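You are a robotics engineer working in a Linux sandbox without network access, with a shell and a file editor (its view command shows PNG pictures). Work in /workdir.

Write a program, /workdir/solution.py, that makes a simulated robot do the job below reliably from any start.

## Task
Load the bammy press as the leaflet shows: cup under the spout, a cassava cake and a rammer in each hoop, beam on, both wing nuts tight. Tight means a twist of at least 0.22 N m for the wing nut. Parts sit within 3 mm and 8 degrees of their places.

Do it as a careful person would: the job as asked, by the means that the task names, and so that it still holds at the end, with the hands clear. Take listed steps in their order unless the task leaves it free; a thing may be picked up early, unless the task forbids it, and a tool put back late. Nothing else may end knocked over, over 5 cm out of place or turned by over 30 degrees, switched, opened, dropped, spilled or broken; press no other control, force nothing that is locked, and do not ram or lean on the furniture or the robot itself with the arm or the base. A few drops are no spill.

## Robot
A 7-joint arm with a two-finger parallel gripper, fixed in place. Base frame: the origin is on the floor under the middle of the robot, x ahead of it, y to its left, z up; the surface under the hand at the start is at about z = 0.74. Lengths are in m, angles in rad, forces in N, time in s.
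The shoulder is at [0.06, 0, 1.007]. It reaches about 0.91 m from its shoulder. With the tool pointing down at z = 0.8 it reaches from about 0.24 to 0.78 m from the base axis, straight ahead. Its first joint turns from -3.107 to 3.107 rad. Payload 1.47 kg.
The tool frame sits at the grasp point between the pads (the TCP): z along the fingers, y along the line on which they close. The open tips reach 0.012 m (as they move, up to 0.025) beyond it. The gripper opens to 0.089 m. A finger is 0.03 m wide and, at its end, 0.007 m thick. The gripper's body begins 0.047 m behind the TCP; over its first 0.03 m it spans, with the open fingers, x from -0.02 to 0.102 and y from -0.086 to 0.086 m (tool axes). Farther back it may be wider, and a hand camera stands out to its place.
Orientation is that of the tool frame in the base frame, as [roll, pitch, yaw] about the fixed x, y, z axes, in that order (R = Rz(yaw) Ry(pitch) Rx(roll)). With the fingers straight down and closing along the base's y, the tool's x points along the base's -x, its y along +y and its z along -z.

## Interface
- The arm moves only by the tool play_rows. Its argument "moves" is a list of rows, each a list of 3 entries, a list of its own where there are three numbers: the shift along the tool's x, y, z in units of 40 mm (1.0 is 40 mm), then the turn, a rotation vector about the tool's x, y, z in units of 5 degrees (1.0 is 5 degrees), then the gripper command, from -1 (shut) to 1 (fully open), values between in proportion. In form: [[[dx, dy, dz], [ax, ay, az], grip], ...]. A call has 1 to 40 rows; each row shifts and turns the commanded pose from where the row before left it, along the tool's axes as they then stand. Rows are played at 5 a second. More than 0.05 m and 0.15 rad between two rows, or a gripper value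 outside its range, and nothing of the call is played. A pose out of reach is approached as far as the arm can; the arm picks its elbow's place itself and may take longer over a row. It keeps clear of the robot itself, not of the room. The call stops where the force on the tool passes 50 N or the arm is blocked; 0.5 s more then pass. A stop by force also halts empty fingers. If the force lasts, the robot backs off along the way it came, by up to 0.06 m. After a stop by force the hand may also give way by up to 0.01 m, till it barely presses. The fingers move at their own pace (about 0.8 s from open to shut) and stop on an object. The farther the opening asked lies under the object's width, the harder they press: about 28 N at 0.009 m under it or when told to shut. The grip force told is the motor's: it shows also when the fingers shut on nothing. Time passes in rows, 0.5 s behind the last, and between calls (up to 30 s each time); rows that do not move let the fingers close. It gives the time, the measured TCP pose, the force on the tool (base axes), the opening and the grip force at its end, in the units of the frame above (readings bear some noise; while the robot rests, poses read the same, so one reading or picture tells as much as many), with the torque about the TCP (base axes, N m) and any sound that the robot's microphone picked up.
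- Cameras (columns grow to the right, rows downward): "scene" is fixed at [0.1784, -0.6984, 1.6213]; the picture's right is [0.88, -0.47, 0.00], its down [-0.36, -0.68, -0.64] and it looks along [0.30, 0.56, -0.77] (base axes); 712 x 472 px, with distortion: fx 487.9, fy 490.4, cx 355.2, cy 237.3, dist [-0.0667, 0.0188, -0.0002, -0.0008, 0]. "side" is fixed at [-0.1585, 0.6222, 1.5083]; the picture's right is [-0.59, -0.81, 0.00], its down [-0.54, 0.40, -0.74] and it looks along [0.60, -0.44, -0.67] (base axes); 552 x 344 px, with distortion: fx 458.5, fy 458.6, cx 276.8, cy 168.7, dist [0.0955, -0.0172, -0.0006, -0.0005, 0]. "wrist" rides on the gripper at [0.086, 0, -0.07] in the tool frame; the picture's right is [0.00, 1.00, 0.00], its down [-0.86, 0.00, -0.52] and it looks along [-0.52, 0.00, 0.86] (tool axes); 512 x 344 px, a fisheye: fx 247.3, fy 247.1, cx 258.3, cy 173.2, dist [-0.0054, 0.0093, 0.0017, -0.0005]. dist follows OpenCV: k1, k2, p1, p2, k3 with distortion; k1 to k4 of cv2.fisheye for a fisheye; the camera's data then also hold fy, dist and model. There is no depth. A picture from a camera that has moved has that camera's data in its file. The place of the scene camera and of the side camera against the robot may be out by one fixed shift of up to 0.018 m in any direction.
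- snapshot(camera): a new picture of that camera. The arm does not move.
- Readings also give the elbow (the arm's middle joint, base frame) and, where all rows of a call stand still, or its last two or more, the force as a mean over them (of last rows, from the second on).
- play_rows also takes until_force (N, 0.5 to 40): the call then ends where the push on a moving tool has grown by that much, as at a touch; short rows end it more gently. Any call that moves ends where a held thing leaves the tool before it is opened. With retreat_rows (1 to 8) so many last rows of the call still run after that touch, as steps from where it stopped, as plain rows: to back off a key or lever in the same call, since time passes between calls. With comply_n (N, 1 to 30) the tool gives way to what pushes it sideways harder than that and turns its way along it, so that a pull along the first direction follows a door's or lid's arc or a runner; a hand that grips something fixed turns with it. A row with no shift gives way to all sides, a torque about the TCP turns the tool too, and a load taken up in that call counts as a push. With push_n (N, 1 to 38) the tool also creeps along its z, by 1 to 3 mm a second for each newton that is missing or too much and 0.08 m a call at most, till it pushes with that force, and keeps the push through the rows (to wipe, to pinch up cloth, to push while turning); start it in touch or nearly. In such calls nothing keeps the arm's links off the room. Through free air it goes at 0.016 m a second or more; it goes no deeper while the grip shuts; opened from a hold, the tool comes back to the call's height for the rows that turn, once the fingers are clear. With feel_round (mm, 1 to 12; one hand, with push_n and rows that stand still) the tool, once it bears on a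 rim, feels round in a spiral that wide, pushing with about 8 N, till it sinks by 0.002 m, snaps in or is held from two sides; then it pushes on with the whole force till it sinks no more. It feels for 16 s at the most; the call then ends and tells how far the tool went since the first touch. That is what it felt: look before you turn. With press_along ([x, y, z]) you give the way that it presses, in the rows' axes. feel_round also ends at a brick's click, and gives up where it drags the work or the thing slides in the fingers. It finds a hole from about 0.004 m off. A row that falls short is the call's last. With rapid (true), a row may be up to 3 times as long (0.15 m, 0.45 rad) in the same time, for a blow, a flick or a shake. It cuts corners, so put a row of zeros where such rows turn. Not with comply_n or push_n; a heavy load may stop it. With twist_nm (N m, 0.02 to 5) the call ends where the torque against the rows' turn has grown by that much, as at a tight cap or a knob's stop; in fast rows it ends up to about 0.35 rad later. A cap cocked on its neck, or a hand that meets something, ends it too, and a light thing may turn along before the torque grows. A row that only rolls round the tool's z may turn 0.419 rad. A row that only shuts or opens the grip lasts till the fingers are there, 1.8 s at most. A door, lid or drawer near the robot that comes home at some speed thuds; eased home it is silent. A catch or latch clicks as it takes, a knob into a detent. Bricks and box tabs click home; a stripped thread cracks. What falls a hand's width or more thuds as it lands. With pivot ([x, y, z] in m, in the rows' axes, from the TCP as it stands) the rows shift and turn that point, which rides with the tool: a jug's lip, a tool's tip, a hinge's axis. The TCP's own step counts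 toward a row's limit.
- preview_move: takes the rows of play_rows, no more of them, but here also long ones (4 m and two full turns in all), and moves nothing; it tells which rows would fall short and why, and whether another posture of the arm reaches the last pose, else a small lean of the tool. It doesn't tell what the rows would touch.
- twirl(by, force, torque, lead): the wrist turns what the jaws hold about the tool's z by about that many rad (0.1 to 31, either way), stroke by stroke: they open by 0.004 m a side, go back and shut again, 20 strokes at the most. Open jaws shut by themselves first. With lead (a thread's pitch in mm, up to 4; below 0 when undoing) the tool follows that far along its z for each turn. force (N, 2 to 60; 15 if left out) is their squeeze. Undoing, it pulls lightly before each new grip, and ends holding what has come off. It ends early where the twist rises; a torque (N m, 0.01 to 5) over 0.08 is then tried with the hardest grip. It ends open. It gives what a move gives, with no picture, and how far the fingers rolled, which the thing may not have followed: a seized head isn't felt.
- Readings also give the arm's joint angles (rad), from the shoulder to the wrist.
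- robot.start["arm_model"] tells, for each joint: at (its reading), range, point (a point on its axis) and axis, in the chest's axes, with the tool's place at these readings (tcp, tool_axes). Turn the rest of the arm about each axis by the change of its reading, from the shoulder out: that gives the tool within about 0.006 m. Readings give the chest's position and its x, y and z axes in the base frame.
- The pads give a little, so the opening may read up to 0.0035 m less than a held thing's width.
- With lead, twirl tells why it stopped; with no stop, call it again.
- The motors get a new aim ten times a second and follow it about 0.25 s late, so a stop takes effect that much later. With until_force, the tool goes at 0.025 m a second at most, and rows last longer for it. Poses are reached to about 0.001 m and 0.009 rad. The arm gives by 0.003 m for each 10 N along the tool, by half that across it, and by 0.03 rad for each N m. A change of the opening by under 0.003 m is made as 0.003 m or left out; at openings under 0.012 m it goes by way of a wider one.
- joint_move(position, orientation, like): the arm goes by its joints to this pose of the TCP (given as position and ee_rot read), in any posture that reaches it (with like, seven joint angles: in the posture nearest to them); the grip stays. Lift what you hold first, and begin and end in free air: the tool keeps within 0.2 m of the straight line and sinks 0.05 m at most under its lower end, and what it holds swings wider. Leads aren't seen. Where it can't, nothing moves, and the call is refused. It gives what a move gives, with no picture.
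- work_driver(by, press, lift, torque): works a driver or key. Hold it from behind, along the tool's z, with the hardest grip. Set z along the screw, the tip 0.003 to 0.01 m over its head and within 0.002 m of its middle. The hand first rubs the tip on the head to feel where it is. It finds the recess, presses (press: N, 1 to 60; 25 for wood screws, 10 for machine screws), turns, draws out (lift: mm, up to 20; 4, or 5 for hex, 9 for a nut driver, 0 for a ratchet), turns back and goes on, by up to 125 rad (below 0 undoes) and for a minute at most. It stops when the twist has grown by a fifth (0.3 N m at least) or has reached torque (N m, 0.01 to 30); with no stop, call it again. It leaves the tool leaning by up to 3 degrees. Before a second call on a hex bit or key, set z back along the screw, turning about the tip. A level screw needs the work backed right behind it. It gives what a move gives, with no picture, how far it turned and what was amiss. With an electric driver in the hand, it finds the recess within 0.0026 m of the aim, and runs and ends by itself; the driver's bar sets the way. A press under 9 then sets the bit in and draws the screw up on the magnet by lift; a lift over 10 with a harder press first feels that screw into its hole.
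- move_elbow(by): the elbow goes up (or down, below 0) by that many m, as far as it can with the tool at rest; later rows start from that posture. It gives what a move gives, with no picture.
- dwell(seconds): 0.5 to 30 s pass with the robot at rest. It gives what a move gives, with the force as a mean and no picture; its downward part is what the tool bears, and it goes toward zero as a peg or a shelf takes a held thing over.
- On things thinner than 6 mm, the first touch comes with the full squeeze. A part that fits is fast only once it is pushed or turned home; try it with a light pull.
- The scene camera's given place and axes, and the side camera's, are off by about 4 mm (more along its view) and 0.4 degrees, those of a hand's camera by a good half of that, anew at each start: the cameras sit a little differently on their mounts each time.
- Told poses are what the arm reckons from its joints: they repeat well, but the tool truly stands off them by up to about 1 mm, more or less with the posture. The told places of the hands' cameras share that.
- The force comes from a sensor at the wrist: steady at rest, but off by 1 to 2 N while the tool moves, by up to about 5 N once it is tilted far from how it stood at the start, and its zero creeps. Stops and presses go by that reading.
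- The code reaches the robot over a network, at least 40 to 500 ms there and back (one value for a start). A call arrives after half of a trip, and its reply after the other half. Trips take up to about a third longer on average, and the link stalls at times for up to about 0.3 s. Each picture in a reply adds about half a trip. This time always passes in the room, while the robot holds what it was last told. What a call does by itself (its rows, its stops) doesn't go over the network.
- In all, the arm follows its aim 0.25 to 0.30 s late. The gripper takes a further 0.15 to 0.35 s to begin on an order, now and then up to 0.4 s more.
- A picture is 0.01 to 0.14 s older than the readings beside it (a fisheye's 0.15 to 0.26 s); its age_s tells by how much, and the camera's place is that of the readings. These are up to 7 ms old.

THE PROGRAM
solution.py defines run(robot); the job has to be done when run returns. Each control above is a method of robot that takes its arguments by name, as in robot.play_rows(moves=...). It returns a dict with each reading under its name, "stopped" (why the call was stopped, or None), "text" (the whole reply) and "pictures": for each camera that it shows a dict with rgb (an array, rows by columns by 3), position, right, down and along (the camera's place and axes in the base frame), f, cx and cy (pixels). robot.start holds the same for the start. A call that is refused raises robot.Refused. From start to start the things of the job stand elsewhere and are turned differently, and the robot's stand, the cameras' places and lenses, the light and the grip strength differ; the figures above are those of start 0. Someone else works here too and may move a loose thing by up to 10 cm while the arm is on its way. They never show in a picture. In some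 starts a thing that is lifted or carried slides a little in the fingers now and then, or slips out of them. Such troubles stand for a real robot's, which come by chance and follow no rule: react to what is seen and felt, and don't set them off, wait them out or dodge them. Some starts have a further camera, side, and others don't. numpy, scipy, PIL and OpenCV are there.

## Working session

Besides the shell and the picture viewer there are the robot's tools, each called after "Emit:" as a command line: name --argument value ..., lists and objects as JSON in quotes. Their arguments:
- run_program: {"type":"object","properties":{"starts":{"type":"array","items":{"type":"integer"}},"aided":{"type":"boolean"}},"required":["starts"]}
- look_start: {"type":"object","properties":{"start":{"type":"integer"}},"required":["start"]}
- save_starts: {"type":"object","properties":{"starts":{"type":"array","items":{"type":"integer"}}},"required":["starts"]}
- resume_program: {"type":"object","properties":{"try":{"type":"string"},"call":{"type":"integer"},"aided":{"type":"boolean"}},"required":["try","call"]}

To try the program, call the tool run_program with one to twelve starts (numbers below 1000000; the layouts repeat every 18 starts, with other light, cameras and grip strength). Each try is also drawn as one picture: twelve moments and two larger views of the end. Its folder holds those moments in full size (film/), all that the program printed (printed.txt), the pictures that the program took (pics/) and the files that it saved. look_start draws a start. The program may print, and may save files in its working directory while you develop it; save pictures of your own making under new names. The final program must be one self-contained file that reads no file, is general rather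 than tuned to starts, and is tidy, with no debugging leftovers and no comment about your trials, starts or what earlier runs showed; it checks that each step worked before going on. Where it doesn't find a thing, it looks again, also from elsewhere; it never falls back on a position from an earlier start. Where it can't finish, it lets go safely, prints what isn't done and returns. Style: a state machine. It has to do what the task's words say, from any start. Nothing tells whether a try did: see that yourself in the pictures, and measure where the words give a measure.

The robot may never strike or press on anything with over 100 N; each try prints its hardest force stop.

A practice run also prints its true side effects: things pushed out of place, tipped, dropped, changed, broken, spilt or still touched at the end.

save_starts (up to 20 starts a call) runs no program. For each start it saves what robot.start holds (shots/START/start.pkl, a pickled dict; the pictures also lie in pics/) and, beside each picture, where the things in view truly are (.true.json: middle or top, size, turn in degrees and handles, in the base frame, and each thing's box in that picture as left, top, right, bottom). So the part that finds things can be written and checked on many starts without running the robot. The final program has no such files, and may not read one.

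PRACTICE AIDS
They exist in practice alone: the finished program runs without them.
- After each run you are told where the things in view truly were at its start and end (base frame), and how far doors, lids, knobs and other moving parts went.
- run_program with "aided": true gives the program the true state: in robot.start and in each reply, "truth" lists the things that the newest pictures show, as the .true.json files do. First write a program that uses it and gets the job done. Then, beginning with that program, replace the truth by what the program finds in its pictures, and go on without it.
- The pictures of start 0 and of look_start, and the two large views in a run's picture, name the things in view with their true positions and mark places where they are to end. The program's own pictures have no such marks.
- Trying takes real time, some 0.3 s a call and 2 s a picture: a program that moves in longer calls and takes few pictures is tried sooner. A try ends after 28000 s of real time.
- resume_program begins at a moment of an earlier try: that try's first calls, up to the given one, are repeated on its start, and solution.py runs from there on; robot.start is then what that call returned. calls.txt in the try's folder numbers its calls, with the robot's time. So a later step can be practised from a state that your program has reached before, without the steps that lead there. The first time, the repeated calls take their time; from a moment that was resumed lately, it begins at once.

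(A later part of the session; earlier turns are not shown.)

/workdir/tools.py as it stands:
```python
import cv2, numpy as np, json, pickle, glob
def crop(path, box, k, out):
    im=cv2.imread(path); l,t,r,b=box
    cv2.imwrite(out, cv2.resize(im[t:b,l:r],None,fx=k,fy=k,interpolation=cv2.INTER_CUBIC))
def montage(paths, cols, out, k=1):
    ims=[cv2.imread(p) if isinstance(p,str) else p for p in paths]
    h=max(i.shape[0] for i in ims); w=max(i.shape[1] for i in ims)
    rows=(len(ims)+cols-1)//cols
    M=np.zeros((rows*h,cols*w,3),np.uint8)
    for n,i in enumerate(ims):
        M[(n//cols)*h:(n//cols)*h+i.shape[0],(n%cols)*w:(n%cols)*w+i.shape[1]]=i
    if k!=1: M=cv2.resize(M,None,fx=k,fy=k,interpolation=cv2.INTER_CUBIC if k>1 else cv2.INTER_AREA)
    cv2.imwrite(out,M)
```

```bash
cd /workdir/dev; kill 7668 10024; cat vision.py; cat odd.sh tr.sh
```

```text
class Camera:
    """What is learnt about the wrist camera: how it sits on its mount, and how it renders grey."""

    def __init__(self):
        self.mount, self.grey = np.eye(4), np.zeros(3, np.float32)


def log_colours(rgb):
    logs = np.log(cv2.GaussianBlur(rgb.astype(np.float32), (0, 0), 0.9) + 4)
    return np.stack([logs[..., 0] - logs[..., 1], logs[..., 1] - logs[..., 2], logs[..., 1]], -1)


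def edge_field(image):
    """Edge strength (saturating at 1) times the cosine and sine of twice the edge's normal angle."""
    gx, gy = (cv2.Sobel(image, cv2.CV_32F, *order) / 8 for order in ((1, 0), (0, 1)))
    field = np.stack([(gx * gx - gy * gy).sum(2), 2 * (gx * gy).sum(2)], -1)
    return field / (np.linalg.norm(field, axis=2, keepdims=True) + 40)


def sample(grid, uv):
    u = np.clip(np.rint(uv[..., 0]), 0, grid.shape[1] - 1).astype(int)
    v = np.clip(np.rint(uv[..., 1]), 0, grid.shape[0] - 1).astype(int)
    return grid[v, u]


class View:
    """One picture of the wrist camera."""

    def __init__(self, picture, width, camera):
        self.picture, self.camera = picture, camera
        axes = np.c_[picture["right"], picture["down"], picture["along"]]
        self.told = frame(Rotation.from_matrix(axes).as_matrix(), picture["position"])
        self.tool = self.told @ inv(CAMERA)
        self.image = cv2.GaussianBlur(picture["rgb"].astype(np.float32), (0, 0), 0.6)
        self.colours = log_colours(picture["rgb"])
        solids = hand_shape(round(width, 3)).solids
        self.width, self.free, self.free_of_palm = width, self._free_of(solids[:7]), self._free_of(solids[6:7])
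        self.cache, self.unclaimed = {}, np.full(self.free.shape, np.inf)

    def without(self, things):
        """This view with the outlines of known things rubbed out, so that they are not taken for something else."""
        blank = np.ones(self.free.shape, np.uint8)
        for thing in things:
            points, uv, normals = self.outline(thing.kind.shape, thing.pose)
            length = thing.kind.shape.pitch * self.picture["f"] / np.linalg.norm(points - self.eye, axis=1, keepdims=True)
            half = normals[:, ::-1] * [1, -1] * length / 2
            cv2.polylines(blank, list(np.rint(np.stack([uv - half, uv + half], 1)).astype(np.int32)), False, 0)
        view = copy(self)
        view.cache, view.unclaimed = {}, cv2.distanceTransform(blank, cv2.DIST_L2, 3)
        return view

    @property
    def pose(self):
        return self.told @ self.camera.mount

    @property
    def eye(self):
        return self.pose[:3, 3]

    def project(self, points):
        p, k = self.picture, self.picture["dist"]
        local = carry(inv(self.pose), points)
        radius = np.hypot(local[..., 0], local[..., 1]) + 1e-12
        angle = np.minimum(np.arctan2(radius, local[..., 2]), 1.5)
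        a2 = angle * angle
        scale = angle * (1 + a2 * (k[0] + a2 * (k[1] + a2 * (k[2] + a2 * k[3])))) / radius
        return local[..., :2] * scale[..., None] * [p["f"], p["fy"]] + [p["cx"], p["cy"]]

    def _free_of(self, solids):
        p = self.picture
        v, u = np.indices(self.image.shape[:2])
        blocked = (np.hypot(u - p["cx"], v - p["cy"]) > 1.02 * p["f"]).astype(np.uint8)
        for _, _, corners in solids:
            between = (corners[:, None] + corners[None]).reshape(-1, 3) / 2
            uv = self.project(carry(self.tool, between))
            cv2.fillConvexPoly(blocked, cv2.convexHull(np.rint(uv).astype(np.int32)), 1)
        blocked[[0, -1]], blocked[:, [0, -1]] = 1, 1
        return cv2.dilate(blocked, np.ones((7, 7), np.uint8)) == 0

    def likeness(self, tint):
        if tint not in self.cache:
            off = ((self.colours - self.camera.grey)[..., :2] - tint[:2]) / tint[2:]
            self.cache[tint] = np.exp(-0.25 * (off ** 2).sum(2) ** 2 / 2).astype(np.float32)
        return self.cache[tint]

    def edges(self, zoom):
        """The edge field of the picture shrunk by `zoom`, at full size."""
        if zoom not in self.cache:
            small = cv2.resize(self.image, None, fx=1 / zoom, fy=1 / zoom, interpolation=cv2.INTER_AREA)
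            field = cv2.resize(cv2.GaussianBlur(edge_field(small), (0, 0), 0.6), self.image.shape[1::-1])
            self.cache[zoom] = field * (self.unclaimed > 0.5 + zoom)[..., None]
        return self.cache[zoom]

    def shows(self, points, screens=()):
        uv = self.project(points)
        between_fingers = np.abs((points - self.tool[:3, 3]) @ self.tool[:3, 1]) < self.width / 2 + 0.001
        shown = sample(self.free, uv) | between_fingers & sample(self.free_of_palm, uv)
        for thing in screens:
            back = inv(thing.pose)
            shown[shown] = ~thing.kind.shape.hides(carry(back, self.eye), carry(back, points[shown]), 0.0005)
        return shown

    def outline(self, shape, pose, screens=()):
        """The outline points in sight, their pixels, and the outline's normals in the picture."""
        eye = carry(inv(pose), self.eye)
        points = shape.contour(eye)
        sight = (eye - points) / np.linalg.norm(eye - points, axis=1, keepdims=True)
        keep = ~shape.hides(eye, points) & (np.abs((sight * shape.tangents).sum(1)) < 0.97)
        points, tangents = carry(pose, points[keep]), shape.tangents[keep] @ pose[:3, :3].T
        keep = self.shows(points, screens)
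        uv = self.project(points[keep])
        along = self.project(points[keep] + 1e-4 * tangents[keep]) - uv
        along /= np.linalg.norm(along, axis=1, keepdims=True) + 1e-12
        return points[keep], uv, along[:, ::-1] * [1, -1]

    def nearest_edges(self, uv, normals, reach):
        """For each outline pixel: how far along its normal the best edge lies, and how much to trust it."""
        steps = np.arange(-reach - 1.5, reach + 1.51, 0.5)
        profile = 0
        for aside in (-1.2, 0, 1.2):
            at = uv[:, None] + steps[:, None] * normals[:, None] + aside * (normals[:, ::-1] * [1, -1])[:, None]
            profile = profile + cv2.remap(self.image, at.astype(np.float32), None, cv2.INTER_CUBIC) / 3
        slope = np.linalg.norm(profile[:, 2:] - profile[:, :-2], axis=2)
        before, here, after, steps = slope[:, :-2], slope[:, 1:-1], slope[:, 2:], steps[2:-2]
        merit = np.where((here >= before) & (here > after), here, 0) * np.exp(-(steps / reach) ** 2)
        best = np.arange(len(uv)), merit.argmax(1)
        offset = steps[best[1]] + 0.25 * (before - after)[best] / np.minimum((before - 2 * here + after)[best], -1e-6)
        return offset, np.clip((here[best] - 3) / 18, 0, 1) * (merit[best] > 0)


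FLAT, HERE = (0.01, 0.01, 0, 0, 0, 0.2), np.zeros((1, 3))


def twist(x):
    return frame(turn(x[3:]), x[:3])


def fit(views, thing, slack, screens=(), reaches=(3, 2, 1.5, 1.5), axes=np.eye(3), calibrate=False):
    """Move a thing's outline onto the edges. `slack` is the spread allowed in shift and turn along `axes`."""
    camera, pose, middle = views[0].camera, thing.pose, thing.middle
    slack = np.r_[slack, np.array([0.004] * 3 + [0.007] * 3) * calibrate] + 1e-9
    pivot, x, mount = frame(axes, middle), np.zeros(12), camera.mount
    for reach in reaches:
        rows, offsets, trust = [], [], []
        for view in views:
            points, uv, normals = view.outline(thing.kind.shape, pose, screens)
            if len(points) == 0:
                continue
            pull = np.stack([((view.project(points + 1e-5 * e) - uv) * normals).sum(1) for e in np.eye(3)], 1) / 1e-5
            lens = view.pose[:3, :3]
            rows.append(np.hstack([pull @ axes, np.cross(points - middle, pull) @ axes,
                                   -pull @ lens, -np.cross(points - view.eye, pull) @ lens]))
            found = view.nearest_edges(uv, normals, reach)
            offsets.append(found[0])
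            trust.append(found[1])
        if not rows:
            break
        J, offsets, trust, step = np.vstack(rows) * slack, np.concatenate(offsets), np.concatenate(trust), np.zeros(12)
        for i in range(8):
            weight = trust / (1 + ((offsets - J @ step) / max(0.6, reach * 0.7 ** i)) ** 2) ** 2
            step = np.linalg.solve(J.T @ (J * weight[:, None]) + np.eye(12), J.T @ (weight * offsets) - x / slack)
        x += step * slack
        pose = pivot @ twist(x[:6]) @ inv(pivot) @ thing.pose
        if calibrate:
            camera.mount = mount @ twist(x[6:])
    edges = edge_scores(views, thing.kind, pose, HERE, screens, 0)[0]
    return Thing(thing.kind, pose, edges * colour_scores(views, thing.kind, pose, HERE, screens)[0], edges)


def nearness(view, points):
    return (0.3 / np.linalg.norm(points - view.eye, axis=-1)) ** 3


def colour_scores(views, kind, pose, shifts, screens=()):
    """For each shift of the pose: how well the pictures show the kind's tint there (0 to 1)."""
    skin, total, weights = carry(pose, kind.skin), 0.0, 1e-6
    for view in views:
        points = skin + shifts[:, None]
        weight = view.shows(points.reshape(-1, 3), screens).reshape(points.shape[:2]) * nearness(view, points[:, :1])
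        total = total + (weight * sample(view.likeness(kind.tint), view.project(points))).sum(1)
        weights = weights + weight.sum(1)
    return total / weights


def edge_scores(views, kind, pose, shifts, screens=(), blur=0.0016):
    """For each small shift of the pose: how well edges of every bearing follow the outline (up to 1), forgiving about `blur`."""
    total, weights, whole = np.zeros(len(shifts)), 1e-9, 0.0
    for view in views:
        points, _, normals = view.outline(kind.shape, pose, screens)
        if len(points) == 0:
            continue
        weight = nearness(view, points.mean(0))
        zoom = max(1.0, round(2 * blur * view.picture["f"] / np.linalg.norm(points.mean(0) - view.eye)) / 2)
        wanted = np.c_[normals[:, 0] ** 2 - normals[:, 1] ** 2, 2 * normals[:, 0] * normals[:, 1]]
        support = (sample(view.edges(zoom), view.project(points + shifts[:, None])) * wanted).sum(2)
        bearing = np.floor(np.arctan2(wanted[:, 1], wanted[:, 0]) * 2 / np.pi) % 4
        weakest = np.min([support[:, bearing == b].mean(1) for b in range(4) if (bearing == b).mean() > 0.1], 0)
        total += weight * len(points) * (support.mean(1) + weakest) / 2
        weights += weight * len(points)
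        whole = max(whole, weight * 0.25 * len(kind.shape.points))
    return total / max(weights, whole)


def held_pose(view, kind, hold):
    """Where the picture shows a thing to sit in the hand, given where it sat; None if it isn't there.

    Round things are squashed a little by the jaws, so their size tells nothing: they are only followed downward."""
    expected, axes = view.tool @ hold, view.tool[:3, :3]
    pivot = view.tool @ frame(p=(0, 0, fingertip(view.width) - 0.008))
    slides = lattice(np.arange(-8, 9) * 0.001 if kind.order else [0], [0], np.arange(-4, 15) * 0.001)
    shifts = slides[:, :1] * axes[:, 0] - slides[:, 2:] * UP
    doubt = 6 * np.linalg.norm(slides * [2, 0, 1], axis=1)
    guesses = []
    for pitch in np.arange(-6, 7) * (0.02 if kind.long else 0.06) if kind.order else [0]:
        pose = pivot @ frame(turn([0, pitch, 0])) @ inv(pivot) @ expected
        merit = edge_scores([view], kind, pose, shifts, (), 0.0008) - doubt - 0.4 * abs(pitch)
        guesses.append((merit.max(), shifted(pose, shifts[merit.argmax()]), pitch))
    merit, pose, pitch = max(guesses, key=lambda g: g[0])
    slack = (0.001, 0.0002, 0.0005, 0.0005, 0.03 if pitch else 0.003, 0.001) if kind.order else (0.0002, 0, 0.0001, 0, 0, 0)
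    return inv(view.tool) @ fit([view], Thing(kind, pose), slack, (), (2, 1.5, 1.5), axes).pose if merit > 0.12 else None


def blue_rim(views, thing):
    """How much bluer a tube's rim is than both grey and what lies next to it."""
    blues = []
    for view in views:
        inner, rim, outer = (sample(view.colours, view.project(carry(thing.pose, around(radius, [thing.kind.height]))))[:, 1]
                             for radius in (0.018, 0.0237, 0.03))
        blues += list(np.minimum(view.camera.grey[1], (inner + outer) / 2) - rim)
    return np.percentile(blues, 65)


def mouth_merit(views, pose):
    """How well a lying cup has its mouth at this end: by its edges, and by a glimpse of the blue rim."""
    rim = carry(pose, around(0.025, [CUP.height - 0.0005], 24))
    blues = [view.camera.grey[1] - sample(view.colours, view.project(rim))[:, 1] for view in views]
    return edge_scores(views, CUP, pose, HERE, (), 0)[0] + 2 * np.percentile(blues, 95)


def shows_cake(view, top):
    """Whether the inside of a hoop is pale at this point, as a cake is, and not dark and brown like the board below."""
    points = top + around(0.006, [0])
    red, _, light = np.median(sample(view.colours, view.project(points)), 0) - view.camera.grey
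    steep = (view.eye - top)[2] > 0.8 * np.linalg.norm(view.eye - top)
    return steep and view.shows(points).all() and light - 5 * red > -1.0


def resting(kind, R, spot):
    """The pose, turned by R, with the middle over `spot` and the lowest corner at its height."""
    middle = R @ UP * kind.height / 2
    low = (kind.shape.corners @ R[2]).min()
    return frame(R, np.asarray(spot) - [middle[0], middle[1], low if abs(low) > 0.0012 else 0])


def at_rest(kind, R):
    """The orientations near R in which a thing can lie still. A nut on its side may have rolled onto one wing."""
    tilt = min(kind.rests, key=lambda t: abs(np.radians(t) - math.acos(np.clip(R[2, 2], -1, 1))))
    if tilt % 180 == 0:
        return [Rotation.align_vectors([UP * np.sign(R[2, 2])], [R[:, 2]])[0].as_matrix() @ R]
    lying = about_z(heading(R[:, 2]) + np.pi / 2) @ turn([np.radians(tilt), 0, 0])
    return [lying @ about_z(roll) for roll in ((0, -0.31, 0.31) if kind is NUT and tilt == 90 else [0])]


def rest_turns(kind, tilts):
    turns = []
    for tilt in tilts:
        upright = tilt % 180 == 0
        span = 2 * np.pi / kind.order if upright and kind.order else 2 * np.pi
        step = min(0.3, 0.008 / np.abs(kind.shape.points).max())
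        count = 1 if upright and not kind.order else math.ceil(span / max(step, 0.07))
        turns += [about_z(span * i / count) @ turn([np.radians(tilt), 0, 0]) for i in range(count)]
    return turns


def sweep(views, kind, spots, turns, screens=(), most=5):
    """The best places among `spots` for a thing of this kind, in any of these orientations."""
    views = [v for v in views if v.shows(spots).any()]
    lifted = spots + UP * min(kind.height, 0.02) / 2
    likely = np.zeros(len(spots), bool)
    for view in views:
        uv = view.project(lifted)
        reach = int(0.012 * view.picture["f"] / (view.eye[2] - spots[0, 2])) * 2 + 1
        busy = cv2.blur(np.linalg.norm(view.edges(1.0), axis=2), (2 * reach, 2 * reach))
        tinted = cv2.blur(view.likeness(kind.tint), (reach, reach))
        likely |= sample(view.free, uv) & (sample(tinted, uv) > 0.2) & ((sample(busy, uv) > 0.15) | (kind is PRESS))
    spots = spots[likely]
    if len(spots) == 0:
        return []
    poses = [resting(kind, R, np.zeros(3)) for R in turns]
    colour = np.array([colour_scores(views, kind, pose, spots) for pose in poses])
    colour[colour < max(0.35, 0.8 * colour.max() if kind.long else 0)] = 0
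    tiles = np.unique(np.floor(spots[:, :2] / 0.04), axis=0, return_inverse=True)[1].ravel()
    scores = np.zeros(colour.shape)
    for i, pose in enumerate(poses):
        for tile in np.unique(tiles[colour[i] > 0]):
            members = np.flatnonzero((tiles == tile) & (colour[i] > 0))
            centre = spots[members].mean(0)
            near = sorted((v for v in views if v.shows(centre[None] + UP * 0.02, screens)[0]), key=lambda v: -nearness(v, centre))
            scores[i, members] = colour[i, members] * edge_scores(near[:3], kind, shifted(pose, centre), spots[members] - centre)
    found = []
    while len(found) < most and scores.max() > 0.12:
        i, j = np.unravel_index(scores.argmax(), scores.shape)
        found.append(Thing(kind, shifted(poses[i], spots[j]), scores[i, j]))
        scores[:, np.linalg.norm(spots - spots[j], axis=1) < 0.016] = 0
    return found
# odd.sh RUN... : the unusual lines
for r in "$@"; do echo "== $r"; grep -a '!!\|->SEARCH\|->SURVEY\|not in its\|insert->SET\|MAKE_ROOM\|thread->[BS]\|Trace\|heard' /workdir/runs/$r/trace.txt | grep -v 'recover->' | sed 's/  */ /g; s/\[ /[/g; s/true-est/t/' | cut -c1-120 | head -n ${N:-7}; done
# tr.sh RUN [from-call] [lines] : the trace from a call on, without the routine lines
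awk -v f=${2:-0} '/^[0-9]/{n=$1} n>=f' /workdir/runs/$1/trace.txt | grep -v '  > .* in place\|^  > [a-z_]*: ' | sed 's/  */ /g; s/\[ /[/g; s/ 0s / /; s/true-est/t/; s/hold moved/hm/; s/until_force/uf/; s/ M \[.*//' | cut -c1-150 | head -n ${3:-40}
```

```bash
cd /workdir/dev; cat plan.py; cat lib.py x_rec.py
```

```text
@dataclass(frozen=True)
class Pinch:
    """A way to hold a thing, in its own frame."""
    point: tuple
    across: tuple
    width: float
    bite: float = 0.008  # how far the fingertips pass the point
    cost: float = 0.0
    slide: float = 0.0   # how far off the middle of the pads the point lies, towards their lower corner


@dataclass(eq=False)
class Grasp:
    tool: np.ndarray
    hold: np.ndarray    # the thing's pose in the tool's frame
    width: float
    opening: float
    style: tuple
    cost: float


def pinches(thing):
    kind, R = thing.kind, thing.pose[:3, :3]
    if kind.long:
        width, offsets = (0.058, (-0.035, -0.05, -0.075, -0.11)) if kind is BOARD else (0.03, (0.04, -0.035, 0, 0.075, -0.075, -0.11))
        camera_on_x = -np.sign(R[2, 2])
        return [Pinch((s * x, 0, kind.height * 0.4), (0, s * camera_on_x, 0), width, 0.006, 1.5 * i)
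                for i, x in enumerate(offsets) for s in (-1, 1)]
    if kind is NUT and thing.tilt < 0.5:
        return [Pinch((0, 0, 0.0165), (s, 0, 0), 0.046, 0.007) for s in (-1, 1)]
    width = {CUP: 0.0505, HOOP: 0.049, CAKE: 0.041, RAMMER: 0.041, NUT: 0.046}[kind]
    if abs(R[2, 2]) < 0.7:
        lengthwise, crosswise = about_z(heading(R[:, 2])).T[:2] @ R
        along = {CAKE: 0.014, RAMMER: 0.015, NUT: 0.0165}.get(kind, kind.height / 2)
        ways = [Pinch((0, 0, along), s * crosswise, width, 0.004 if kind is NUT else 0.008) for s in (-1, 1)]
        if kind is NUT:
            ways += [Pinch((0, 0, 0.0113), s * lengthwise, 0.026, cost=4) for s in (-1, 1)]
            ways += [Pinch(w.point, w.across, w.width, 0.005, w.cost + 2, 0.01) for w in ways]
        return ways
    if kind is NUT:
        return [Pinch((0, 0, 0.0165), (s, 0, 0), width) for s in (-1, 1)]
    height, bite = {CUP: (0.028, 0.01), HOOP: (0.026, 0.01), CAKE: (0.0145, 0.0045), RAMMER: (0.027, 0.008)}[kind]
    if R[2, 2] < 0:
        height = 0.005 if kind is RAMMER else kind.height - height
    elif kind is RAMMER:
        width = 0.024
    return [Pinch((0, 0, height), (np.cos(a), np.sin(a), 0), width, bite) for a in np.arange(24) * np.pi / 12]


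def blend(a, b, share):
    spin = Rotation.from_matrix(b[:3, :3] @ a[:3, :3].T).as_rotvec()
    return frame(turn(spin * share) @ a[:3, :3], a[:3, 3] + share * (b[:3, 3] - a[:3, 3]))


def apart(a, b):
    """The distance and the angle between two poses."""
    return np.linalg.norm(a[:3, 3] - b[:3, 3]), Rotation.from_matrix(a[:3, :3] @ b[:3, :3].T).magnitude()


class Planner:
    """Chooses viewpoints, grasps and paths that the arm reaches without touching anything."""

    HOVER = 0.045

    def __init__(self, arm, world):
        self.arm, self.world = arm, world

    def outward(self, point):
        return heading(point - self.arm.shoulder)

    def room(self, tool, q, width, but=None, enough=0.03):
        """How far hand and forearm stay from everything but the table."""
        things = self.world.others(but)
        joints = self.arm.forward(q[None])[1][0]
        forearm = np.vstack([np.linspace(joints[3], joints[4], 6), joints[6]])
        enough = min([enough] + [t.distance(forearm).min() - 0.055 for t in things if t.kind.long])
        return self.world.clearance(hand_shape(round(width, 3)), tool, things, enough)

    def over_table(self, tool, width):
        return self.world.above_table(hand_shape(round(width, 3)), tool)

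    def reach(self, tools, rises):
        """Joint angles at each tool pose and each rise above it, and whether all are reached."""
        q, ok = self.arm.solve([shifted(T, UP * rise) for T in tools for rise in rises])
        q, ok = q.reshape(len(tools), len(rises), 7), ok.reshape(len(tools), len(rises)).all(1)
        return q, ok & (np.ptp(q[..., 6], axis=1) < 1)

    def viewpoint(self, target, distance, side=None, lean=0.54, slack=(0, 0.5, -0.5, 1, -1, 1.6, -1.6)):
        """A tool pose from which the camera looks at the target, as near to the wish as can be."""
        side = self.outward(target) if side is None else side
        wishes = [(abs(s) + 3 * abs(l) + 10 * d, looking(target, distance + d, side + s, lean + l))
                  for s in slack for l in (0, 0.2, -0.2, 0.4, -0.4, 0.6) for d in (0, 0.05, 0.1)]
        tools = [T for _, T in sorted(wishes, key=lambda w: w[0])]
        q, ok = self.arm.solve(tools)
        for i in np.flatnonzero(ok & (q[:, 3] < 2.82)):
            if min(self.room(tools[i], q[i], WIDE), self.over_table(tools[i], WIDE)) > 0.025:
                return tools[i]
        return None

    def grasps(self, thing):
        """All ways to take the thing where it lies, the best first."""
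        ways = []
        for n, pinch in enumerate(pinches(thing)):
            point, y = carry(thing.pose, pinch.point), thing.pose[:3, :3] @ pinch.across
            down = thing.pose[:3, 2] * -np.sign(thing.pose[2, 2]) if abs(thing.pose[2, 2]) > 0.9 else y * y[2] - UP
            down /= np.linalg.norm(down)
            for lean in (0, -10, 10, -20, 20, -28, 30, 40, 50, 58):
                R = np.c_[np.cross(y, down), y, down] @ turn([0, np.radians(lean), 0])
                tool = frame(R, point + R @ [pinch.slide * np.sign(R[2, 0]), 0, pinch.bite - fingertip(pinch.width)])
                pads = carry(tool, lattice((-0.015, 0.015), (-pinch.width / 2 - 0.01, pinch.width / 2 + 0.01), [fingertip(pinch.width)]))
                floor = self.world.table
                if thing.kind is RAMMER and thing.tilt < 0.5:
                    floor = thing.pose[2, 3] + 0.011
                elif thing.bottom > floor + 0.007:
                    floor = thing.bottom
                tool = shifted(tool, UP * max(0.0, floor + 0.0015 - pads[:, 2].min()))
                bite = fingertip(pinch.width) - carry(inv(tool), point)[2]
                if bite > (0.001 if pinch.slide else 0.0025 if thing.kind.order else -0.002):
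                    style = (lean, n if thing.kind.order or thing.tilt > 0.7 else 0)
                    ways.append(Grasp(tool, inv(tool) @ thing.pose, pinch.width, 0, style, pinch.cost + abs(lean) / 12))
        q, ok = self.reach([g.tool for g in ways], (0, self.HOVER))
        good = []
        for i in np.flatnonzero(ok):
            grasp = ways[i]
            for margin, cost in ((0.007, 0), (0.003, 1.5)):
                grasp.opening = grasp.width + 2 * margin
                if self.over_table(grasp.tool, grasp.opening) < 0.0005:
                    continue
                room = min(self.room(shifted(grasp.tool, UP * rise), q[i, 0], grasp.opening, thing, 0.012) for rise in (0, 0.022, self.HOVER))
                if room > 0.0012:
                    grasp.cost += cost + 300 * (0.012 - room) + 0.25 * abs(q[i, 0, 6]) + 2 * max(0, 0.75 - q[i, :, 3].min())
                    good.append(grasp)
                    break
        return sorted(good, key=lambda g: g.cost)

    def delivery(self, slot, goal, hold, width, but=None):
        """The cheapest (cost, pose of the thing) in which this hold brings it into the slot, or None."""
        count = 24 if slot.kind.order == 0 or slot.kind is NUT else slot.kind.order
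        poses = [goal @ frame(about_z(2 * np.pi * i / count)) for i in range(count)]
        tools = [pose @ inv(hold) for pose in poses]
        rises = np.linspace(max(slot.bottom, 0), slot.entry + 0.012, 5 if slot.kind.long else 3)
        q, ok = self.reach(tools, rises)
        options = []
        for i in np.flatnonzero(ok):
            room = min(self.room(shifted(tools[i], UP * rise), q[i, k], width + 0.008 * (k == 0), but, 0.012) for k, rise in enumerate(rises))
            if room > 0.0006:
                wrist = abs(q[i, 0, 6] + 2.3) if slot.kind is NUT else 0.25 * abs(q[i, 0, 6])
                options.append((150 * (0.012 - room) + wrist, poses[i]))
        return min(options, key=lambda o: o[0], default=None)

    def direct(self, thing, grasps, slot, goal):
        """The best grasp that takes the thing straight to its slot, or None."""
        best, least, tried = None, np.inf, set()
        for grasp in grasps if thing.tilt < 0.5 else ():
            if grasp.style not in tried and grasp.cost < least and abs(grasp.style[0]) <= slot.kind.most_lean:
                tried.add(grasp.style)
                option = self.delivery(slot, goal, grasp.hold, grasp.width, thing)
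                if option and grasp.cost + option[0] < least:
                    best, least = grasp, grasp.cost + option[0]
        return best

    def outcomes(self, kind, hold):
        """(cost, lean) for each lean of the hand at which a thing held so could be set down."""
        found = []
        for lean in np.radians((0, -10, 10, -20, 20, -28, 30, 40, 50, 58)):
            R = hand(0, lean) @ hold[:3, :3]
            tilt = math.degrees(math.acos(np.clip(R[2, 2], -1, 1)))
            rest = min(kind.rests, key=lambda t: abs(t - tilt))
            off = abs(rest - tilt) + (math.degrees(max(0.0, abs(R[2, 0]) - 0.32)) if kind.order and rest else 0)
            if off < (33 if rest == 0 and not kind.long else 14):
                found.append((rest / 6 + (off / 14) ** 2 + abs(lean), lean))
        return sorted(found)

    def bare_spots(self, thing, near):
        """Free places on the table within easy reach, the handiest first."""
        world, size = self.world, thing.kind.shape.size
        spots = world.map.grid[::6, ::6][(world.map.firm & (world.map.off_mat > size + 0.025))[::6, ::6]]
        spots[:, 2] = world.table
        radius = np.linalg.norm((spots - self.arm.shoulder)[:, :2], axis=1)
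        room = np.min([t.distance(spots + UP * 0.005) for t in world.others(thing)], 0)
        cost = np.linalg.norm(spots - near, axis=1) + 2 * np.abs(radius - 0.56) + 3 * np.maximum(0, 0.11 - room)
        keep = (radius > 0.35) & (radius < 0.66) & (room > 0.055)
        return spots[keep][np.argsort(cost[keep])]

    def set_down(self, thing, hold, width, lean):
        """A tool pose with this lean that stands the held thing on a free place, or None."""
        tools, shape = [], thing.kind.shape
        for spot in self.bare_spots(thing, thing.middle)[:40]:
            for aside in (0, 0.8, -0.8, 1.6, -1.6):
                R = hand(self.outward(spot) + aside, lean)
                tool = resting(thing.kind, R @ hold[:3, :3], spot) @ inv(hold)
                axis = R @ hold[:3, 2]
                if axis[2] > 0.8 or math.cos(heading(axis) - self.outward(spot)) > -0.4:
                    tools.append(shifted(tool, UP * max(0.0, 0.001 - self.over_table(tool, width))))
        q, ok = self.reach(tools, (0, self.HOVER)) if tools else (None, [])
        for i in np.flatnonzero(ok):
            if (self.world.above_table(shape, tools[i] @ hold) < 0.009 and self.room(tools[i], q[i, 0], width + 0.016, thing) > 0.015
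                    and self.world.clearance(shape, tools[i] @ hold, self.world.others(thing)) > 0.025):
                return tools[i]
        return None

    def staging(self, thing, grasps):
        """The best grasp and lean to set the thing down nearer by or more upright, or None."""
        options = [(grasp.cost / 2 + cost, i, lean) for i, grasp in enumerate(grasps) for cost, lean in self.outcomes(thing.kind, grasp.hold)]
        for _, i, lean in sorted(options)[:30]:
            if self.set_down(thing, grasps[i].hold, grasps[i].width, lean) is not None:
                return grasps[i]
        return None

    def dragging(self, thing):
        """A tool pose with shut fingers on top of the thing, and a way to draw it that gains room; or None."""
        world, shape = self.world, thing.kind.shape
        ways = [about_z(a)[:, 0] * 0.035 for a in np.arange(16) * np.pi / 8]
        way = max(ways, key=lambda w: sum(world.clearance(shape, shifted(thing.pose, w * s), world.others(thing)) for s in (0.2, 0.5, 1)))
        top = np.array([*thing.middle[:2], carry(thing.pose, shape.corners)[:, 2].max()])
        turns = [hand(self.outward(top) + aside, lean) for lean in (0, 0.3, -0.3, 0.6) for aside in (0, 0.8, -0.8, 1.6, -1.6, 2.4, -2.4)]
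        tools = [frame(R, top - R @ [0.015 * -np.sign(round(R[2, 0], 3)), 0, fingertip(0.0)]) for R in turns]
        q, ok = self.reach(tools + [shifted(tool, way) for tool in tools], (0, 0.03))
        for i in np.flatnonzero(ok.reshape(2, -1).all(0)):
            if all(self.room(shifted(tools[i], by), q[i, 0], 0.0, thing) > 0.003 for by in (0 * way, way, UP * 0.02)):
                return tools[i], way
        return None

    def raised(self, tool, height):
        """The pose lifted to this height, drawn in towards the robot if need be; unchanged if that is out of reach."""
        inward = -about_z(self.outward(tool[:3, 3]))[:, 0]
        tools = [shifted(tool, UP * max(0.0, height - tool[2, 3]) + inward * d) for d in np.arange(8) * 0.02]
        ok = self.arm.solve(tools)[1]
        return tools[ok.argmax()] if ok.any() else tool

    def path(self, start, wrist, end, width, load=None):
        """Tool poses up, across and down again, no higher than is needed to pass everything. `load` is (shape, hold)."""
        def room(tool, q):
            least = min(self.room(tool, q, width), self.over_table(tool, width))
            if load:
                pose = tool @ load[1]
                least = min(least, self.world.above_table(load[0], pose), self.world.clearance(load[0], pose, self.world.others(), 0.03))
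            return least

        def straight(a, b):
            tools = [blend(a, b, share) for share in np.linspace(0, 1, 2 + int(apart(a, b)[0] / 0.02))]
            return tools, self.arm.solve(tools)[0]

        ends, best = [room(T, q) - 0.002 for T, q in zip((start, end), self.arm.solve([start, end])[0])], None
        for height in self.world.table + np.array([0, 0.11, 0.16, 0.21, 0.26, 0.32, 0.38]):
            up, down = straight(start, self.raised(start, height)), straight(self.raised(end, height), end)
            a, b = up[1][-1].copy(), down[1][0]
            a[6] += 2 * np.pi * np.round((wrist - a[6]) / (2 * np.pi))
            qs = np.linspace(a, b, 3 + int(np.abs(b - a) @ STRIDE))[1:-1]
            across = list(self.arm.forward(qs)[0])
            needs = [min(e + 0.3 * apart(tool, T)[0] for e, T in zip(ends, (start, end))) for tool in across]
            needs = np.minimum(needs + [ends[0]] * len(up[0]) + [ends[1]] * len(down[0]), 0.02)
            lack = 0.0
            for tool, q, need in zip(across + up[0] + down[0], [*qs, *up[1], *down[1]], needs):
                lack = max(lack, (need - room(tool, q)) / max(0.002, 0.7 * need))
                if best and lack >= best[0]:
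                    break
            if best is None or lack < best[0]:
                best = lack, up[0][1:] + across + down[0]
            if lack == 0:
                break
        if best[0] >= 1:
            return None
        return self.dipped([start] + best[1], load, room)[1:] if load else best[1]

    def dipped(self, tools, load, room):
        """The same way, but low over open table: what falls from there does not go far."""
        heights = np.array([tool[2, 3] for tool in tools])
        lowest = heights.copy()
        for i, tool in enumerate(tools[1:-1], 1):
            depth = self.world.above_table(load[0], tool @ load[1]) - 0.06
            below = [shifted(tool, -UP * d) for d in np.linspace(0, depth, 2 + int(depth / 0.025))[1:]] if depth > 0 else []
            for lower, q, reached in zip(below, *self.arm.solve(below)) if below else ():
                if not reached or room(lower, q) < 0.029:
                    break
                lowest[i] = lower[2, 3]
        run = np.cumsum([0] + [np.linalg.norm((a - b)[:2, 3]) + 0.03 * apart(a, b)[1] for a, b in zip(tools, tools[1:])])
        profile = np.minimum(heights, (lowest - 1.5 * np.abs(run[:, None] - run)).max(1))
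        return [shifted(tool, UP * dip) for tool, dip in zip(tools, profile - heights)]
import sys,os,pickle,time; sys.path.insert(0,'/workdir')
from tools import montage
for _m in ('head','geom','shape','models','vision','world','plan','rig','job'):
    if os.path.exists(f'/workdir/dev/{_m}.py'): exec(compile(open(f'/workdir/dev/{_m}.py').read(),_m+'.py','exec'))
np.set_printoptions(suppress=True,linewidth=170,precision=4)
def load(s,run='014'):
    L=pickle.load(open(f'/workdir/runs/{run}_start{s}/log.pkl','rb')); T={}
    for l in L:
        for t in l['truth'] or []: T[(t['name'],tuple(t['centre']))]=t
    return [l for l in L if l['cam']=='wrist'],list(T.values())
def draw(view,things,k=1,pad=None,screens=(),mask=False):
    im=view.picture['rgb'][:,:,::-1].copy()
    if mask: im[cv2.morphologyEx(view.free.astype(np.uint8),cv2.MORPH_GRADIENT,np.ones((2,2),np.uint8))>0]=(255,0,255)
    uv=np.vstack([np.zeros((0,2))]+[view.outline(t.kind.shape,t.pose,[s for s in screens if s is not t])[1] for t in things]); l=t=0
    if pad is not None and len(uv):
        l,t=np.maximum(uv.min(0).astype(int)-pad,0); r,b=uv.max(0).astype(int)+pad; im=im[t:b,l:r]
    im=cv2.resize(im,None,fx=k,fy=k,interpolation=cv2.INTER_CUBIC)
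    for u in uv: cv2.circle(im,tuple(np.round((u-[l,t]+0.5)*k-0.5).astype(int).tolist()),1 if k>3 else 0,(0,255,0),-1)
    return im
def runlog(run):
    start,log=pickle.load(open(f'/workdir/runs/{run}/log.pkl','rb'))
    pics=[None]; w=start['width']
    for n,(name,kw,r) in enumerate(log):
        if isinstance(r,dict):
            w=r.get('width',w)
            if r.get('pictures'): pics.append(dict(n=n,pic=r['pictures']['wrist'],width=w,truth=r.get('truth'),reading=r))
    return start,log,pics
def label(im,s):
    im=np.ascontiguousarray(im); cv2.putText(im,str(s),(3,14),0,0.5,(0,0,0),3); cv2.putText(im,str(s),(3,14),0,0.5,(0,255,255),1); return im
def show(run,idx,box=None,k=1,cols=3):
    pics=runlog(run)[2]; ims=[]
    for i in idx:
        im=pics[i]['pic']['rgb'][:,:,::-1]
        if box: im=im[box[1]:box[3],box[0]:box[2]]
        ims.append(label(cv2.resize(im,None,fx=k,fy=k,interpolation=cv2.INTER_CUBIC),i))
    montage(ims,cols,'/workdir/v/a.png')
def views_of(run):
    start,log,pics=runlog(run); cam=Camera()
    V=[None]+[View(p['pic'],p['width'],cam) for p in pics[1:19]]
    tm=TableMap(V[1:12],TABLE); cam.grey=tm.grey
    finds=[sharpen(best_views(V[1:12],t.middle,(),4),t,FLAT) for t in sweep(V[1:12],PRESS,tm.spots(step=2),rest_turns(PRESS,[0]))]
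    press=max(finds,key=lambda t:t.score)
    press=fit(V[12:19],press,(0.01,0.01,0.002,0,0,0.03),(),(10,8,6,4,3,2,1.5,1.5),calibrate=True)
    get=lru_cache(None)(lambda i: View(pics[i]['pic'],pics[i]['width'],cam))
    return get,pics,World(tm,press),log
def true_near(p,name,point):
    return min((t for t in p['truth'] if name in t['name']),key=lambda t:np.linalg.norm(np.array(t['centre'])-point))
def fitdims(build,d0,obs,reaches=(3,2,1.5,1.5,1.5),fixed=()):
    """obs: list of [views,pose,slack6,screens]; returns dims and poses"""
    names=[k for k in d0 if k not in fixed]; d=dict(d0); xs=[np.zeros(6) for o in obs]
    def P(o,x):
        piv=frame(p=o[1][:3,3]); return piv@twist(x)@inv(piv)@o[1]
    for reach in reaches:
        S=build(**d); Sd=[build(**{**d,k:d[k]+1e-5}) for k in names]; rows=[];off=[];tr=[]
        for n,(o,x) in enumerate(zip(obs,xs)):
            pose=P(o,x)
            for v in o[0]:
                eye=carry(inv(pose),v.eye); pts=S.contour(eye); keep=~S.hides(eye,pts); keep[keep]=v.shows(carry(pose,pts[keep]),o[3])
                if not keep.any(): continue
                _,uv,nn=v.outline(S,pose,o[3]); J=np.zeros((len(uv),len(names)+6*len(obs)))
                for j,s in enumerate(Sd):
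                    if len(s.points)!=len(S.points): raise Exception('count changed '+names[j])
                    J[:,j]=((v.project(carry(pose,s.contour(eye)[keep]))-uv)*nn).sum(1)/1e-5
                for j in range(6): J[:,len(names)+6*n+j]=((v.project(carry(P(o,x+1e-5*np.eye(6)[j]),pts[keep]))-uv)*nn).sum(1)/1e-5
                a,b=v.nearest_edges(uv,nn,reach); rows.append(J); off.append(a); tr.append(b)
        slack=np.r_[[0.002]*len(names),np.concatenate([o[2] for o in obs])]+1e-9
        J=np.vstack(rows)*slack; off=np.concatenate(off); tr=np.concatenate(tr); x0=np.r_[np.zeros(len(names)),np.concatenate(xs)]/slack; st=0*slack
        for i in range(8):
            w=tr/(1+((off-J@st)/max(0.6,reach*0.7**i))**2)**2; H=J.T@(J*w[:,None])+np.eye(len(slack)); st=np.linalg.solve(H,J.T@(w*off)-x0)
        st=st*slack
        for j,k in enumerate(names): d[k]+=st[j]
        xs=[x+st[len(names)+6*n:][:6] for n,x in enumerate(xs)]
    sd=np.sqrt(np.diag(np.linalg.inv(H)))*slack*0.5
    print('inl %.3f'%(w.sum()/tr.sum()),' '.join('%s=%.2f(%.2f)'%(k,d[k]*1000,sd[j]*1000) for j,k in enumerate(names)))
    return d,[P(o,x) for o,x in zip(obs,xs)]
class Stop(BaseException): pass
class Replay:
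    class Refused(Exception): pass
    def __init__(s,start,log,upto): s.start,s.log,s.i,s.upto=start,log,0,upto
    def __getattr__(s,name):
        def call(**kw):
            if s.i>=s.upto: raise Stop()
            n,k,r=s.log[s.i]; s.i+=1; assert n==name,(s.i-1,n,name)
            if isinstance(r,str): raise s.Refused(r)
            return r
        return call
def replay(run,upto):
    """State of the run's own program just before call `upto`, moved into the current classes."""
    import types,io,contextlib
    cache=f'/workdir/runs/{run}/state{upto}.pkl'
    start,log,pics=runlog(run)
    if not os.path.exists(cache):
        src=open(f'/workdir/runs/{run}/solution.py').read().split('import pickle, time')[0]
        m=types.ModuleType('old'); sys.modules['old']=m; exec(src,m.__dict__)
        job=m.Job(Replay(start,log,upto))
        try:
            with contextlib.redirect_stdout(io.StringIO()): job.run()
        except Stop: pass
        job.robot=job.rig.robot=None
        for v in job.views+job.sights: v.cache={}
        class P(pickle.Pickler):
            def persistent_id(s,o): return o.name if isinstance(o,m.Kind) else None
        P(open(cache,'wb')).dump(job)
    class U(pickle.Unpickler):
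        def find_class(s,mod,name): return globals()[name] if mod=='old' else super().find_class(mod,name)
        def persistent_load(s,name): return next(k for k in globals().values() if isinstance(k,Kind) and k.name==name)
    return U(open(cache,'rb')).load(),log,pics


import pickle, time, traceback
np.set_printoptions(suppress=True,linewidth=200,precision=2)
TRACE=[]
def note(*a): TRACE.append(' '.join(str(x) for x in a))
class Rec:
    def __init__(s,robot): s.robot=robot; s.start=robot.start; s.Refused=robot.Refused; s.log=[]; s.truth=[]; s.last=robot.start; s.npic=0
    def __getattr__(s,name):
        def call(**kw):
            try: r=getattr(s.robot,name)(**kw)
            except s.Refused as e: s.log.append((name,kw,str(e))); raise
            k=dict(r); k.pop('text',None)
            if r.get('pictures'): s.npic+=1
            s.truth=r.get('truth') or s.truth
            s.log.append((name,kw,k)); s.last=r
            extra={a:r[a] for a in r if any(w in a for w in('sound','hear','reach','short')) }
            if extra: note('      !',extra)
            return r
        return call
def mm(x): return (np.asarray(x)*1000).round(1)
def dpose(a,b): return '%s mm %s deg'%(mm(a[:3,3]-b[:3,3]),np.degrees(Rotation.from_matrix(a[:3,:3]@b[:3,:3].T).as_rotvec()).round(1))
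def desc(job,t):
    s='%s %s tilt %.0f sc %.2f'%(t.kind.name,mm(t.middle),np.degrees(t.tilt),t.score)
    T=[(np.linalg.norm(np.array(x['centre'])-t.middle),x) for x in job.robot.truth if t.kind.name.split()[-1] in x['name']]
    if T:
        x=min(T,key=lambda a:a[0])[1]; s+=' | true-est %s tilt %s'%(mm(x['centre']+job.rig.offset-t.middle-(t.pose[:3,1]*-0.0145 if t.kind is BOARD else 0)),x['tilt'])
    return s
def instrument(job):
    rec=job.robot
    def wrap(name):
        f=getattr(job,name)
        def g():
            t0=time.process_time(); n0=len(rec.log)
            try: out=f()
            except Exception as e: note('%d p%d %s !! %s'%(n0,rec.npic,name,e)); raise
            s=''
            if name in('locate','approach','search'): s=desc(job,job.thing)
            if name=='approach' and job.grasp: s+=' style %s cost %.1f direct %s'%(job.grasp.style,job.grasp.cost,job.direct)
            if name=='take': s='w %s f %s'%(job.rig.width,job.rig.reading['finger_force'])
            if name=='verify' and job.slot.thing: s=desc(job,job.slot.thing)+' off goal %s'%mm(job.slot.thing.pose[:3,3]-job.goal(job.slot)[:3,3])
            if name=='calibrate' and job.world: s='press %s sc %.2f mount %s offset %s leaflet %s %.2f'%(mm(job.world.press.pose[:3,3]),job.world.press.score,dpose(job.rig.camera.mount,np.eye(4)),mm(job.rig.offset),dpose(inv(job.world.press.pose)@job.world.leaflet.pose,np.eye(4)),job.world.leaflet.score)
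            if name=='take_stock': s=' '.join('%s:%.2f%s'%(t.kind.name[-4:],t.score,'/%.0f'%np.degrees(t.tilt) if t.tilt>0.01 else '') for t in job.world.loose)
            if name not in('choose','bring') or out.name not in('LOCATE','INSERT'): note('%d p%d %s->%s %.0fs %s'%(n0,rec.npic,name,out.name,time.process_time()-t0,s))
            return out
        setattr(job,name,g)
    for st in State:
        if st.name!='DONE': wrap(st.name.lower())
    hp=globals()['held_pose']
    def held(view,kind,hold):
        h=hp(view,kind,hold)
        if h is not None:
            t=fit([view],Thing(job.thing.kind,view.tool@h),(0,)*6); note('    p%d hold moved'%rec.npic,dpose(h,job.hold),'e%.2f'%t.edges,desc(job,t)[len(t.kind.name):].split('tilt',1)[1])
        return h
    globals()['held_pose']=held
    cr=job.rig.creep
    def creep(tool,step,**kw):
        r=cr(tool,step,**kw)
        if r: note('    stop',kw,'short by',mm(job.rig.pose[2,3]-tool[2,3]),'F',job.rig.reading['wrist_force'],'M',job.rig.reading['torque'])
        return r
    job.rig.creep=creep
import builtins
def print(*a): note('  >',*a)
def run(robot):
    rec=Rec(robot); job=Job(rec); instrument(job)
    try: job.run()
    except Exception: note(traceback.format_exc()); builtins.print(traceback.format_exc()[-600:])
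    open('trace.txt','w').write('\n'.join(TRACE)+'\n')
    pickle.dump((robot.start,rec.log),open('log.pkl','wb'))
    builtins.print([t for t in TRACE if t.startswith('  >')][-1:])
```

```bash
cd /workdir; ls runs | tail -15; N=30 sh dev/odd.sh 029_start42; N=12 sh dev/odd.sh 029_start46 029_start39 029_start43 029_start44
```

```text
028_start31
028_start33
028_start34
029_start36
029_start37
029_start38
029_start39
029_start40
029_start41
029_start42
029_start43
029_start44
029_start45
029_start46
029_start47
== 029_start42
393 p77 locate->SEARCH 0s wing nut [533.6 -458.3 749.3] tilt 90 sc 0.28 | t [0.1 0.4 -1. ] tilt 90
407 p81 locate->SEARCH 0s wing nut [533.6 -458.1 749.3] tilt 90 sc 0.29 | t [0.1 0.2 -1. ] tilt 90
422 p85 locate->SEARCH 0s wing nut [533.6 -458.2 749.3] tilt 90 sc 0.32 | t [0.2 0.3 -1. ] tilt 90
438 p89 locate->SEARCH 0s wing nut [533.6 -458.1 749.3] tilt 90 sc 0.31 | t [0. 0.2 -1. ] tilt 90
453 p93 locate->SEARCH 0s wing nut [533.4 -458.2 749.3] tilt 90 sc 0.30 | t [0.2 0.3 -1.1] tilt 90
468 p97 locate->SEARCH 0s wing nut [533.5 -458.2 749.3] tilt 90 sc 0.30 | t [0.1 0.3 -1.1] tilt 90
483 p101 locate->SEARCH 0s wing nut [533.4 -458.2 749.3] tilt 90 sc 0.29 | t [0.3 0.3 -1. ] tilt 90
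499 p105 locate->SEARCH 1s wing nut [533.7 -458.2 749.3] tilt 90 sc 0.32 | t [0. 0.3 -0.9] tilt 90
514 p109 locate->SEARCH 0s wing nut [533.7 -457.9 749.3] tilt 90 sc 0.31 | t [0.1 -0. -0.9] tilt 90
529 p113 locate->SEARCH 0s wing nut [533.6 -458. 749.3] tilt 90 sc 0.28 | t [0.2 0.1 -0.9] tilt 90
544 p117 locate->SEARCH 0s wing nut [533.6 -458. 749.3] tilt 90 sc 0.33 | t [0.1 0.1 -1. ] tilt 90
560 p121 locate->SEARCH 0s wing nut [533.5 -458.2 749.3] tilt 90 sc 0.30 | t [0.2 0.3 -1. ] tilt 90
575 p125 locate->SEARCH 0s wing nut [533.2 -458.3 749.3] tilt 90 sc 0.28 | t [0.5 0.4 -1. ] tilt 90
590 p129 locate->SEARCH 0s wing nut [533.3 -458.2 749.3] tilt 90 sc 0.32 | t [0.3 0.3 -1. ] tilt 90
605 p133 locate->SEARCH 0s wing nut [533.3 -458.2 749.3] tilt 90 sc 0.31 | t [0.3 0.3 -1. ] tilt 90
621 p137 locate->SEARCH 0s wing nut [533.7 -458.1 749.3] tilt 90 sc 0.31 | t [-0.1 0. -0.9] tilt 90
== 029_start46
85 p25 approach->SEARCH 0s drain board [367.2 -130.9 749.9] tilt 0 sc 0.55 | t [60.4 1.7 -1.2] tilt 0 style (0, 0) cost 
 ! {'heard': 'thud'}
272 p57 bring !! stopped in row 22: the held thing left the tool; the commanded pose is now the measured one
 ! {'heard': 'thud'}
301 p62 bring !! stopped in row 13: the held thing left the tool; the commanded pose is now the measured one
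593 p98 set_aside !! stopped in row 7: the held thing left the tool; the commanded pose is now the measured one
736 p109 finish !! the arm fell short
== 029_start39
93 p26 bring !! stopped in row 4: the held thing left the tool; the commanded pose is now the measured one
174 p43 bring !! stopped in row 9: the held thing left the tool; the commanded pose is now the measured one
221 p54 approach->SEARCH 1s hoop [430.9 522.2 757.6] tilt 0 sc 0.48 | t [62.5 8.2 -0.3] tilt 0 style (0, 0) cost 0.0 dir
 ! {'heard': 'thud'}
355 p74 bring !! stopped in row 10: the held thing left the tool; the commanded pose is now the measured one
436 p88 take !! stopped in row 4: the held thing left the tool; the commanded pose is now the measured one
559 p110 approach->MAKE_ROOM 1s wing nut [476.5 -104.1 748.9] tilt 90 sc 0.60 | t [-0.1 0.7 -0.7] tilt 90
571 p112 take !! the fingers missed the wing nut
578 p113 locate->SEARCH 0s wing nut [447.3 -107.8 748.9] tilt 90 sc 0.51 | t [-26.9 -12.7 1.3] tilt 0
617 p121 start_thread->BRING 0s 
629 p123 start_thread->SET_ASIDE 0s 
757 p130 set_aside !! stopped in row 1: the held thing left the tool; the commanded pose is now the measured one
== 029_start43
0 p11 survey->SURVEY 10s 
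33 p22 survey->SURVEY 8s 
 ! {'heard': 'thud'}
193 p54 bring !! stopped in row 6: the held thing left the tool; the commanded pose is now the measured one
 ! {'heard': 'thud, thud'}
246 p65 bring !! stopped in row 21: the held thing left the tool; the commanded pose is now the measured one
266 p70 take !! stopped in row 4: the held thing left the tool; the commanded pose is now the measured one
558 p119 take !! stopped in row 3: the held thing left the tool; the commanded pose is now the measured one
580 p124 approach->SEARCH 0s wing nut [493.1 -395.1 749. ] tilt 90 sc 0.39 | t [-0.2 0.2 -0.5] tilt 90 style (-20, 0) co
600 p129 take !! the fingers missed the wing nut
819 p155 start_thread->SET_ASIDE 0s 
822 p155 set_aside !! stopped in row 1: the held thing left the tool; the commanded pose is now the measured one
== 029_start44
308 p59 approach->SEARCH 2s rammer [428.6 226.1 757.4] tilt 0 sc 0.84 | t [-84.5 9.5 0.2] tilt 0 style (0, 0) cost 0.4 d
599 p97 take !! stopped in row 4: the held thing left the tool; the commanded pose is now the measured one
631 p102 set_aside !! stopped in row 10: the held thing left the tool; the commanded pose is now the measured one
663 p108 locate->SEARCH 0s wing nut [611.8 56.3 750.9] tilt 0 sc 0.00 | t [-3.8 -7.3 -0.3] tilt 0
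```

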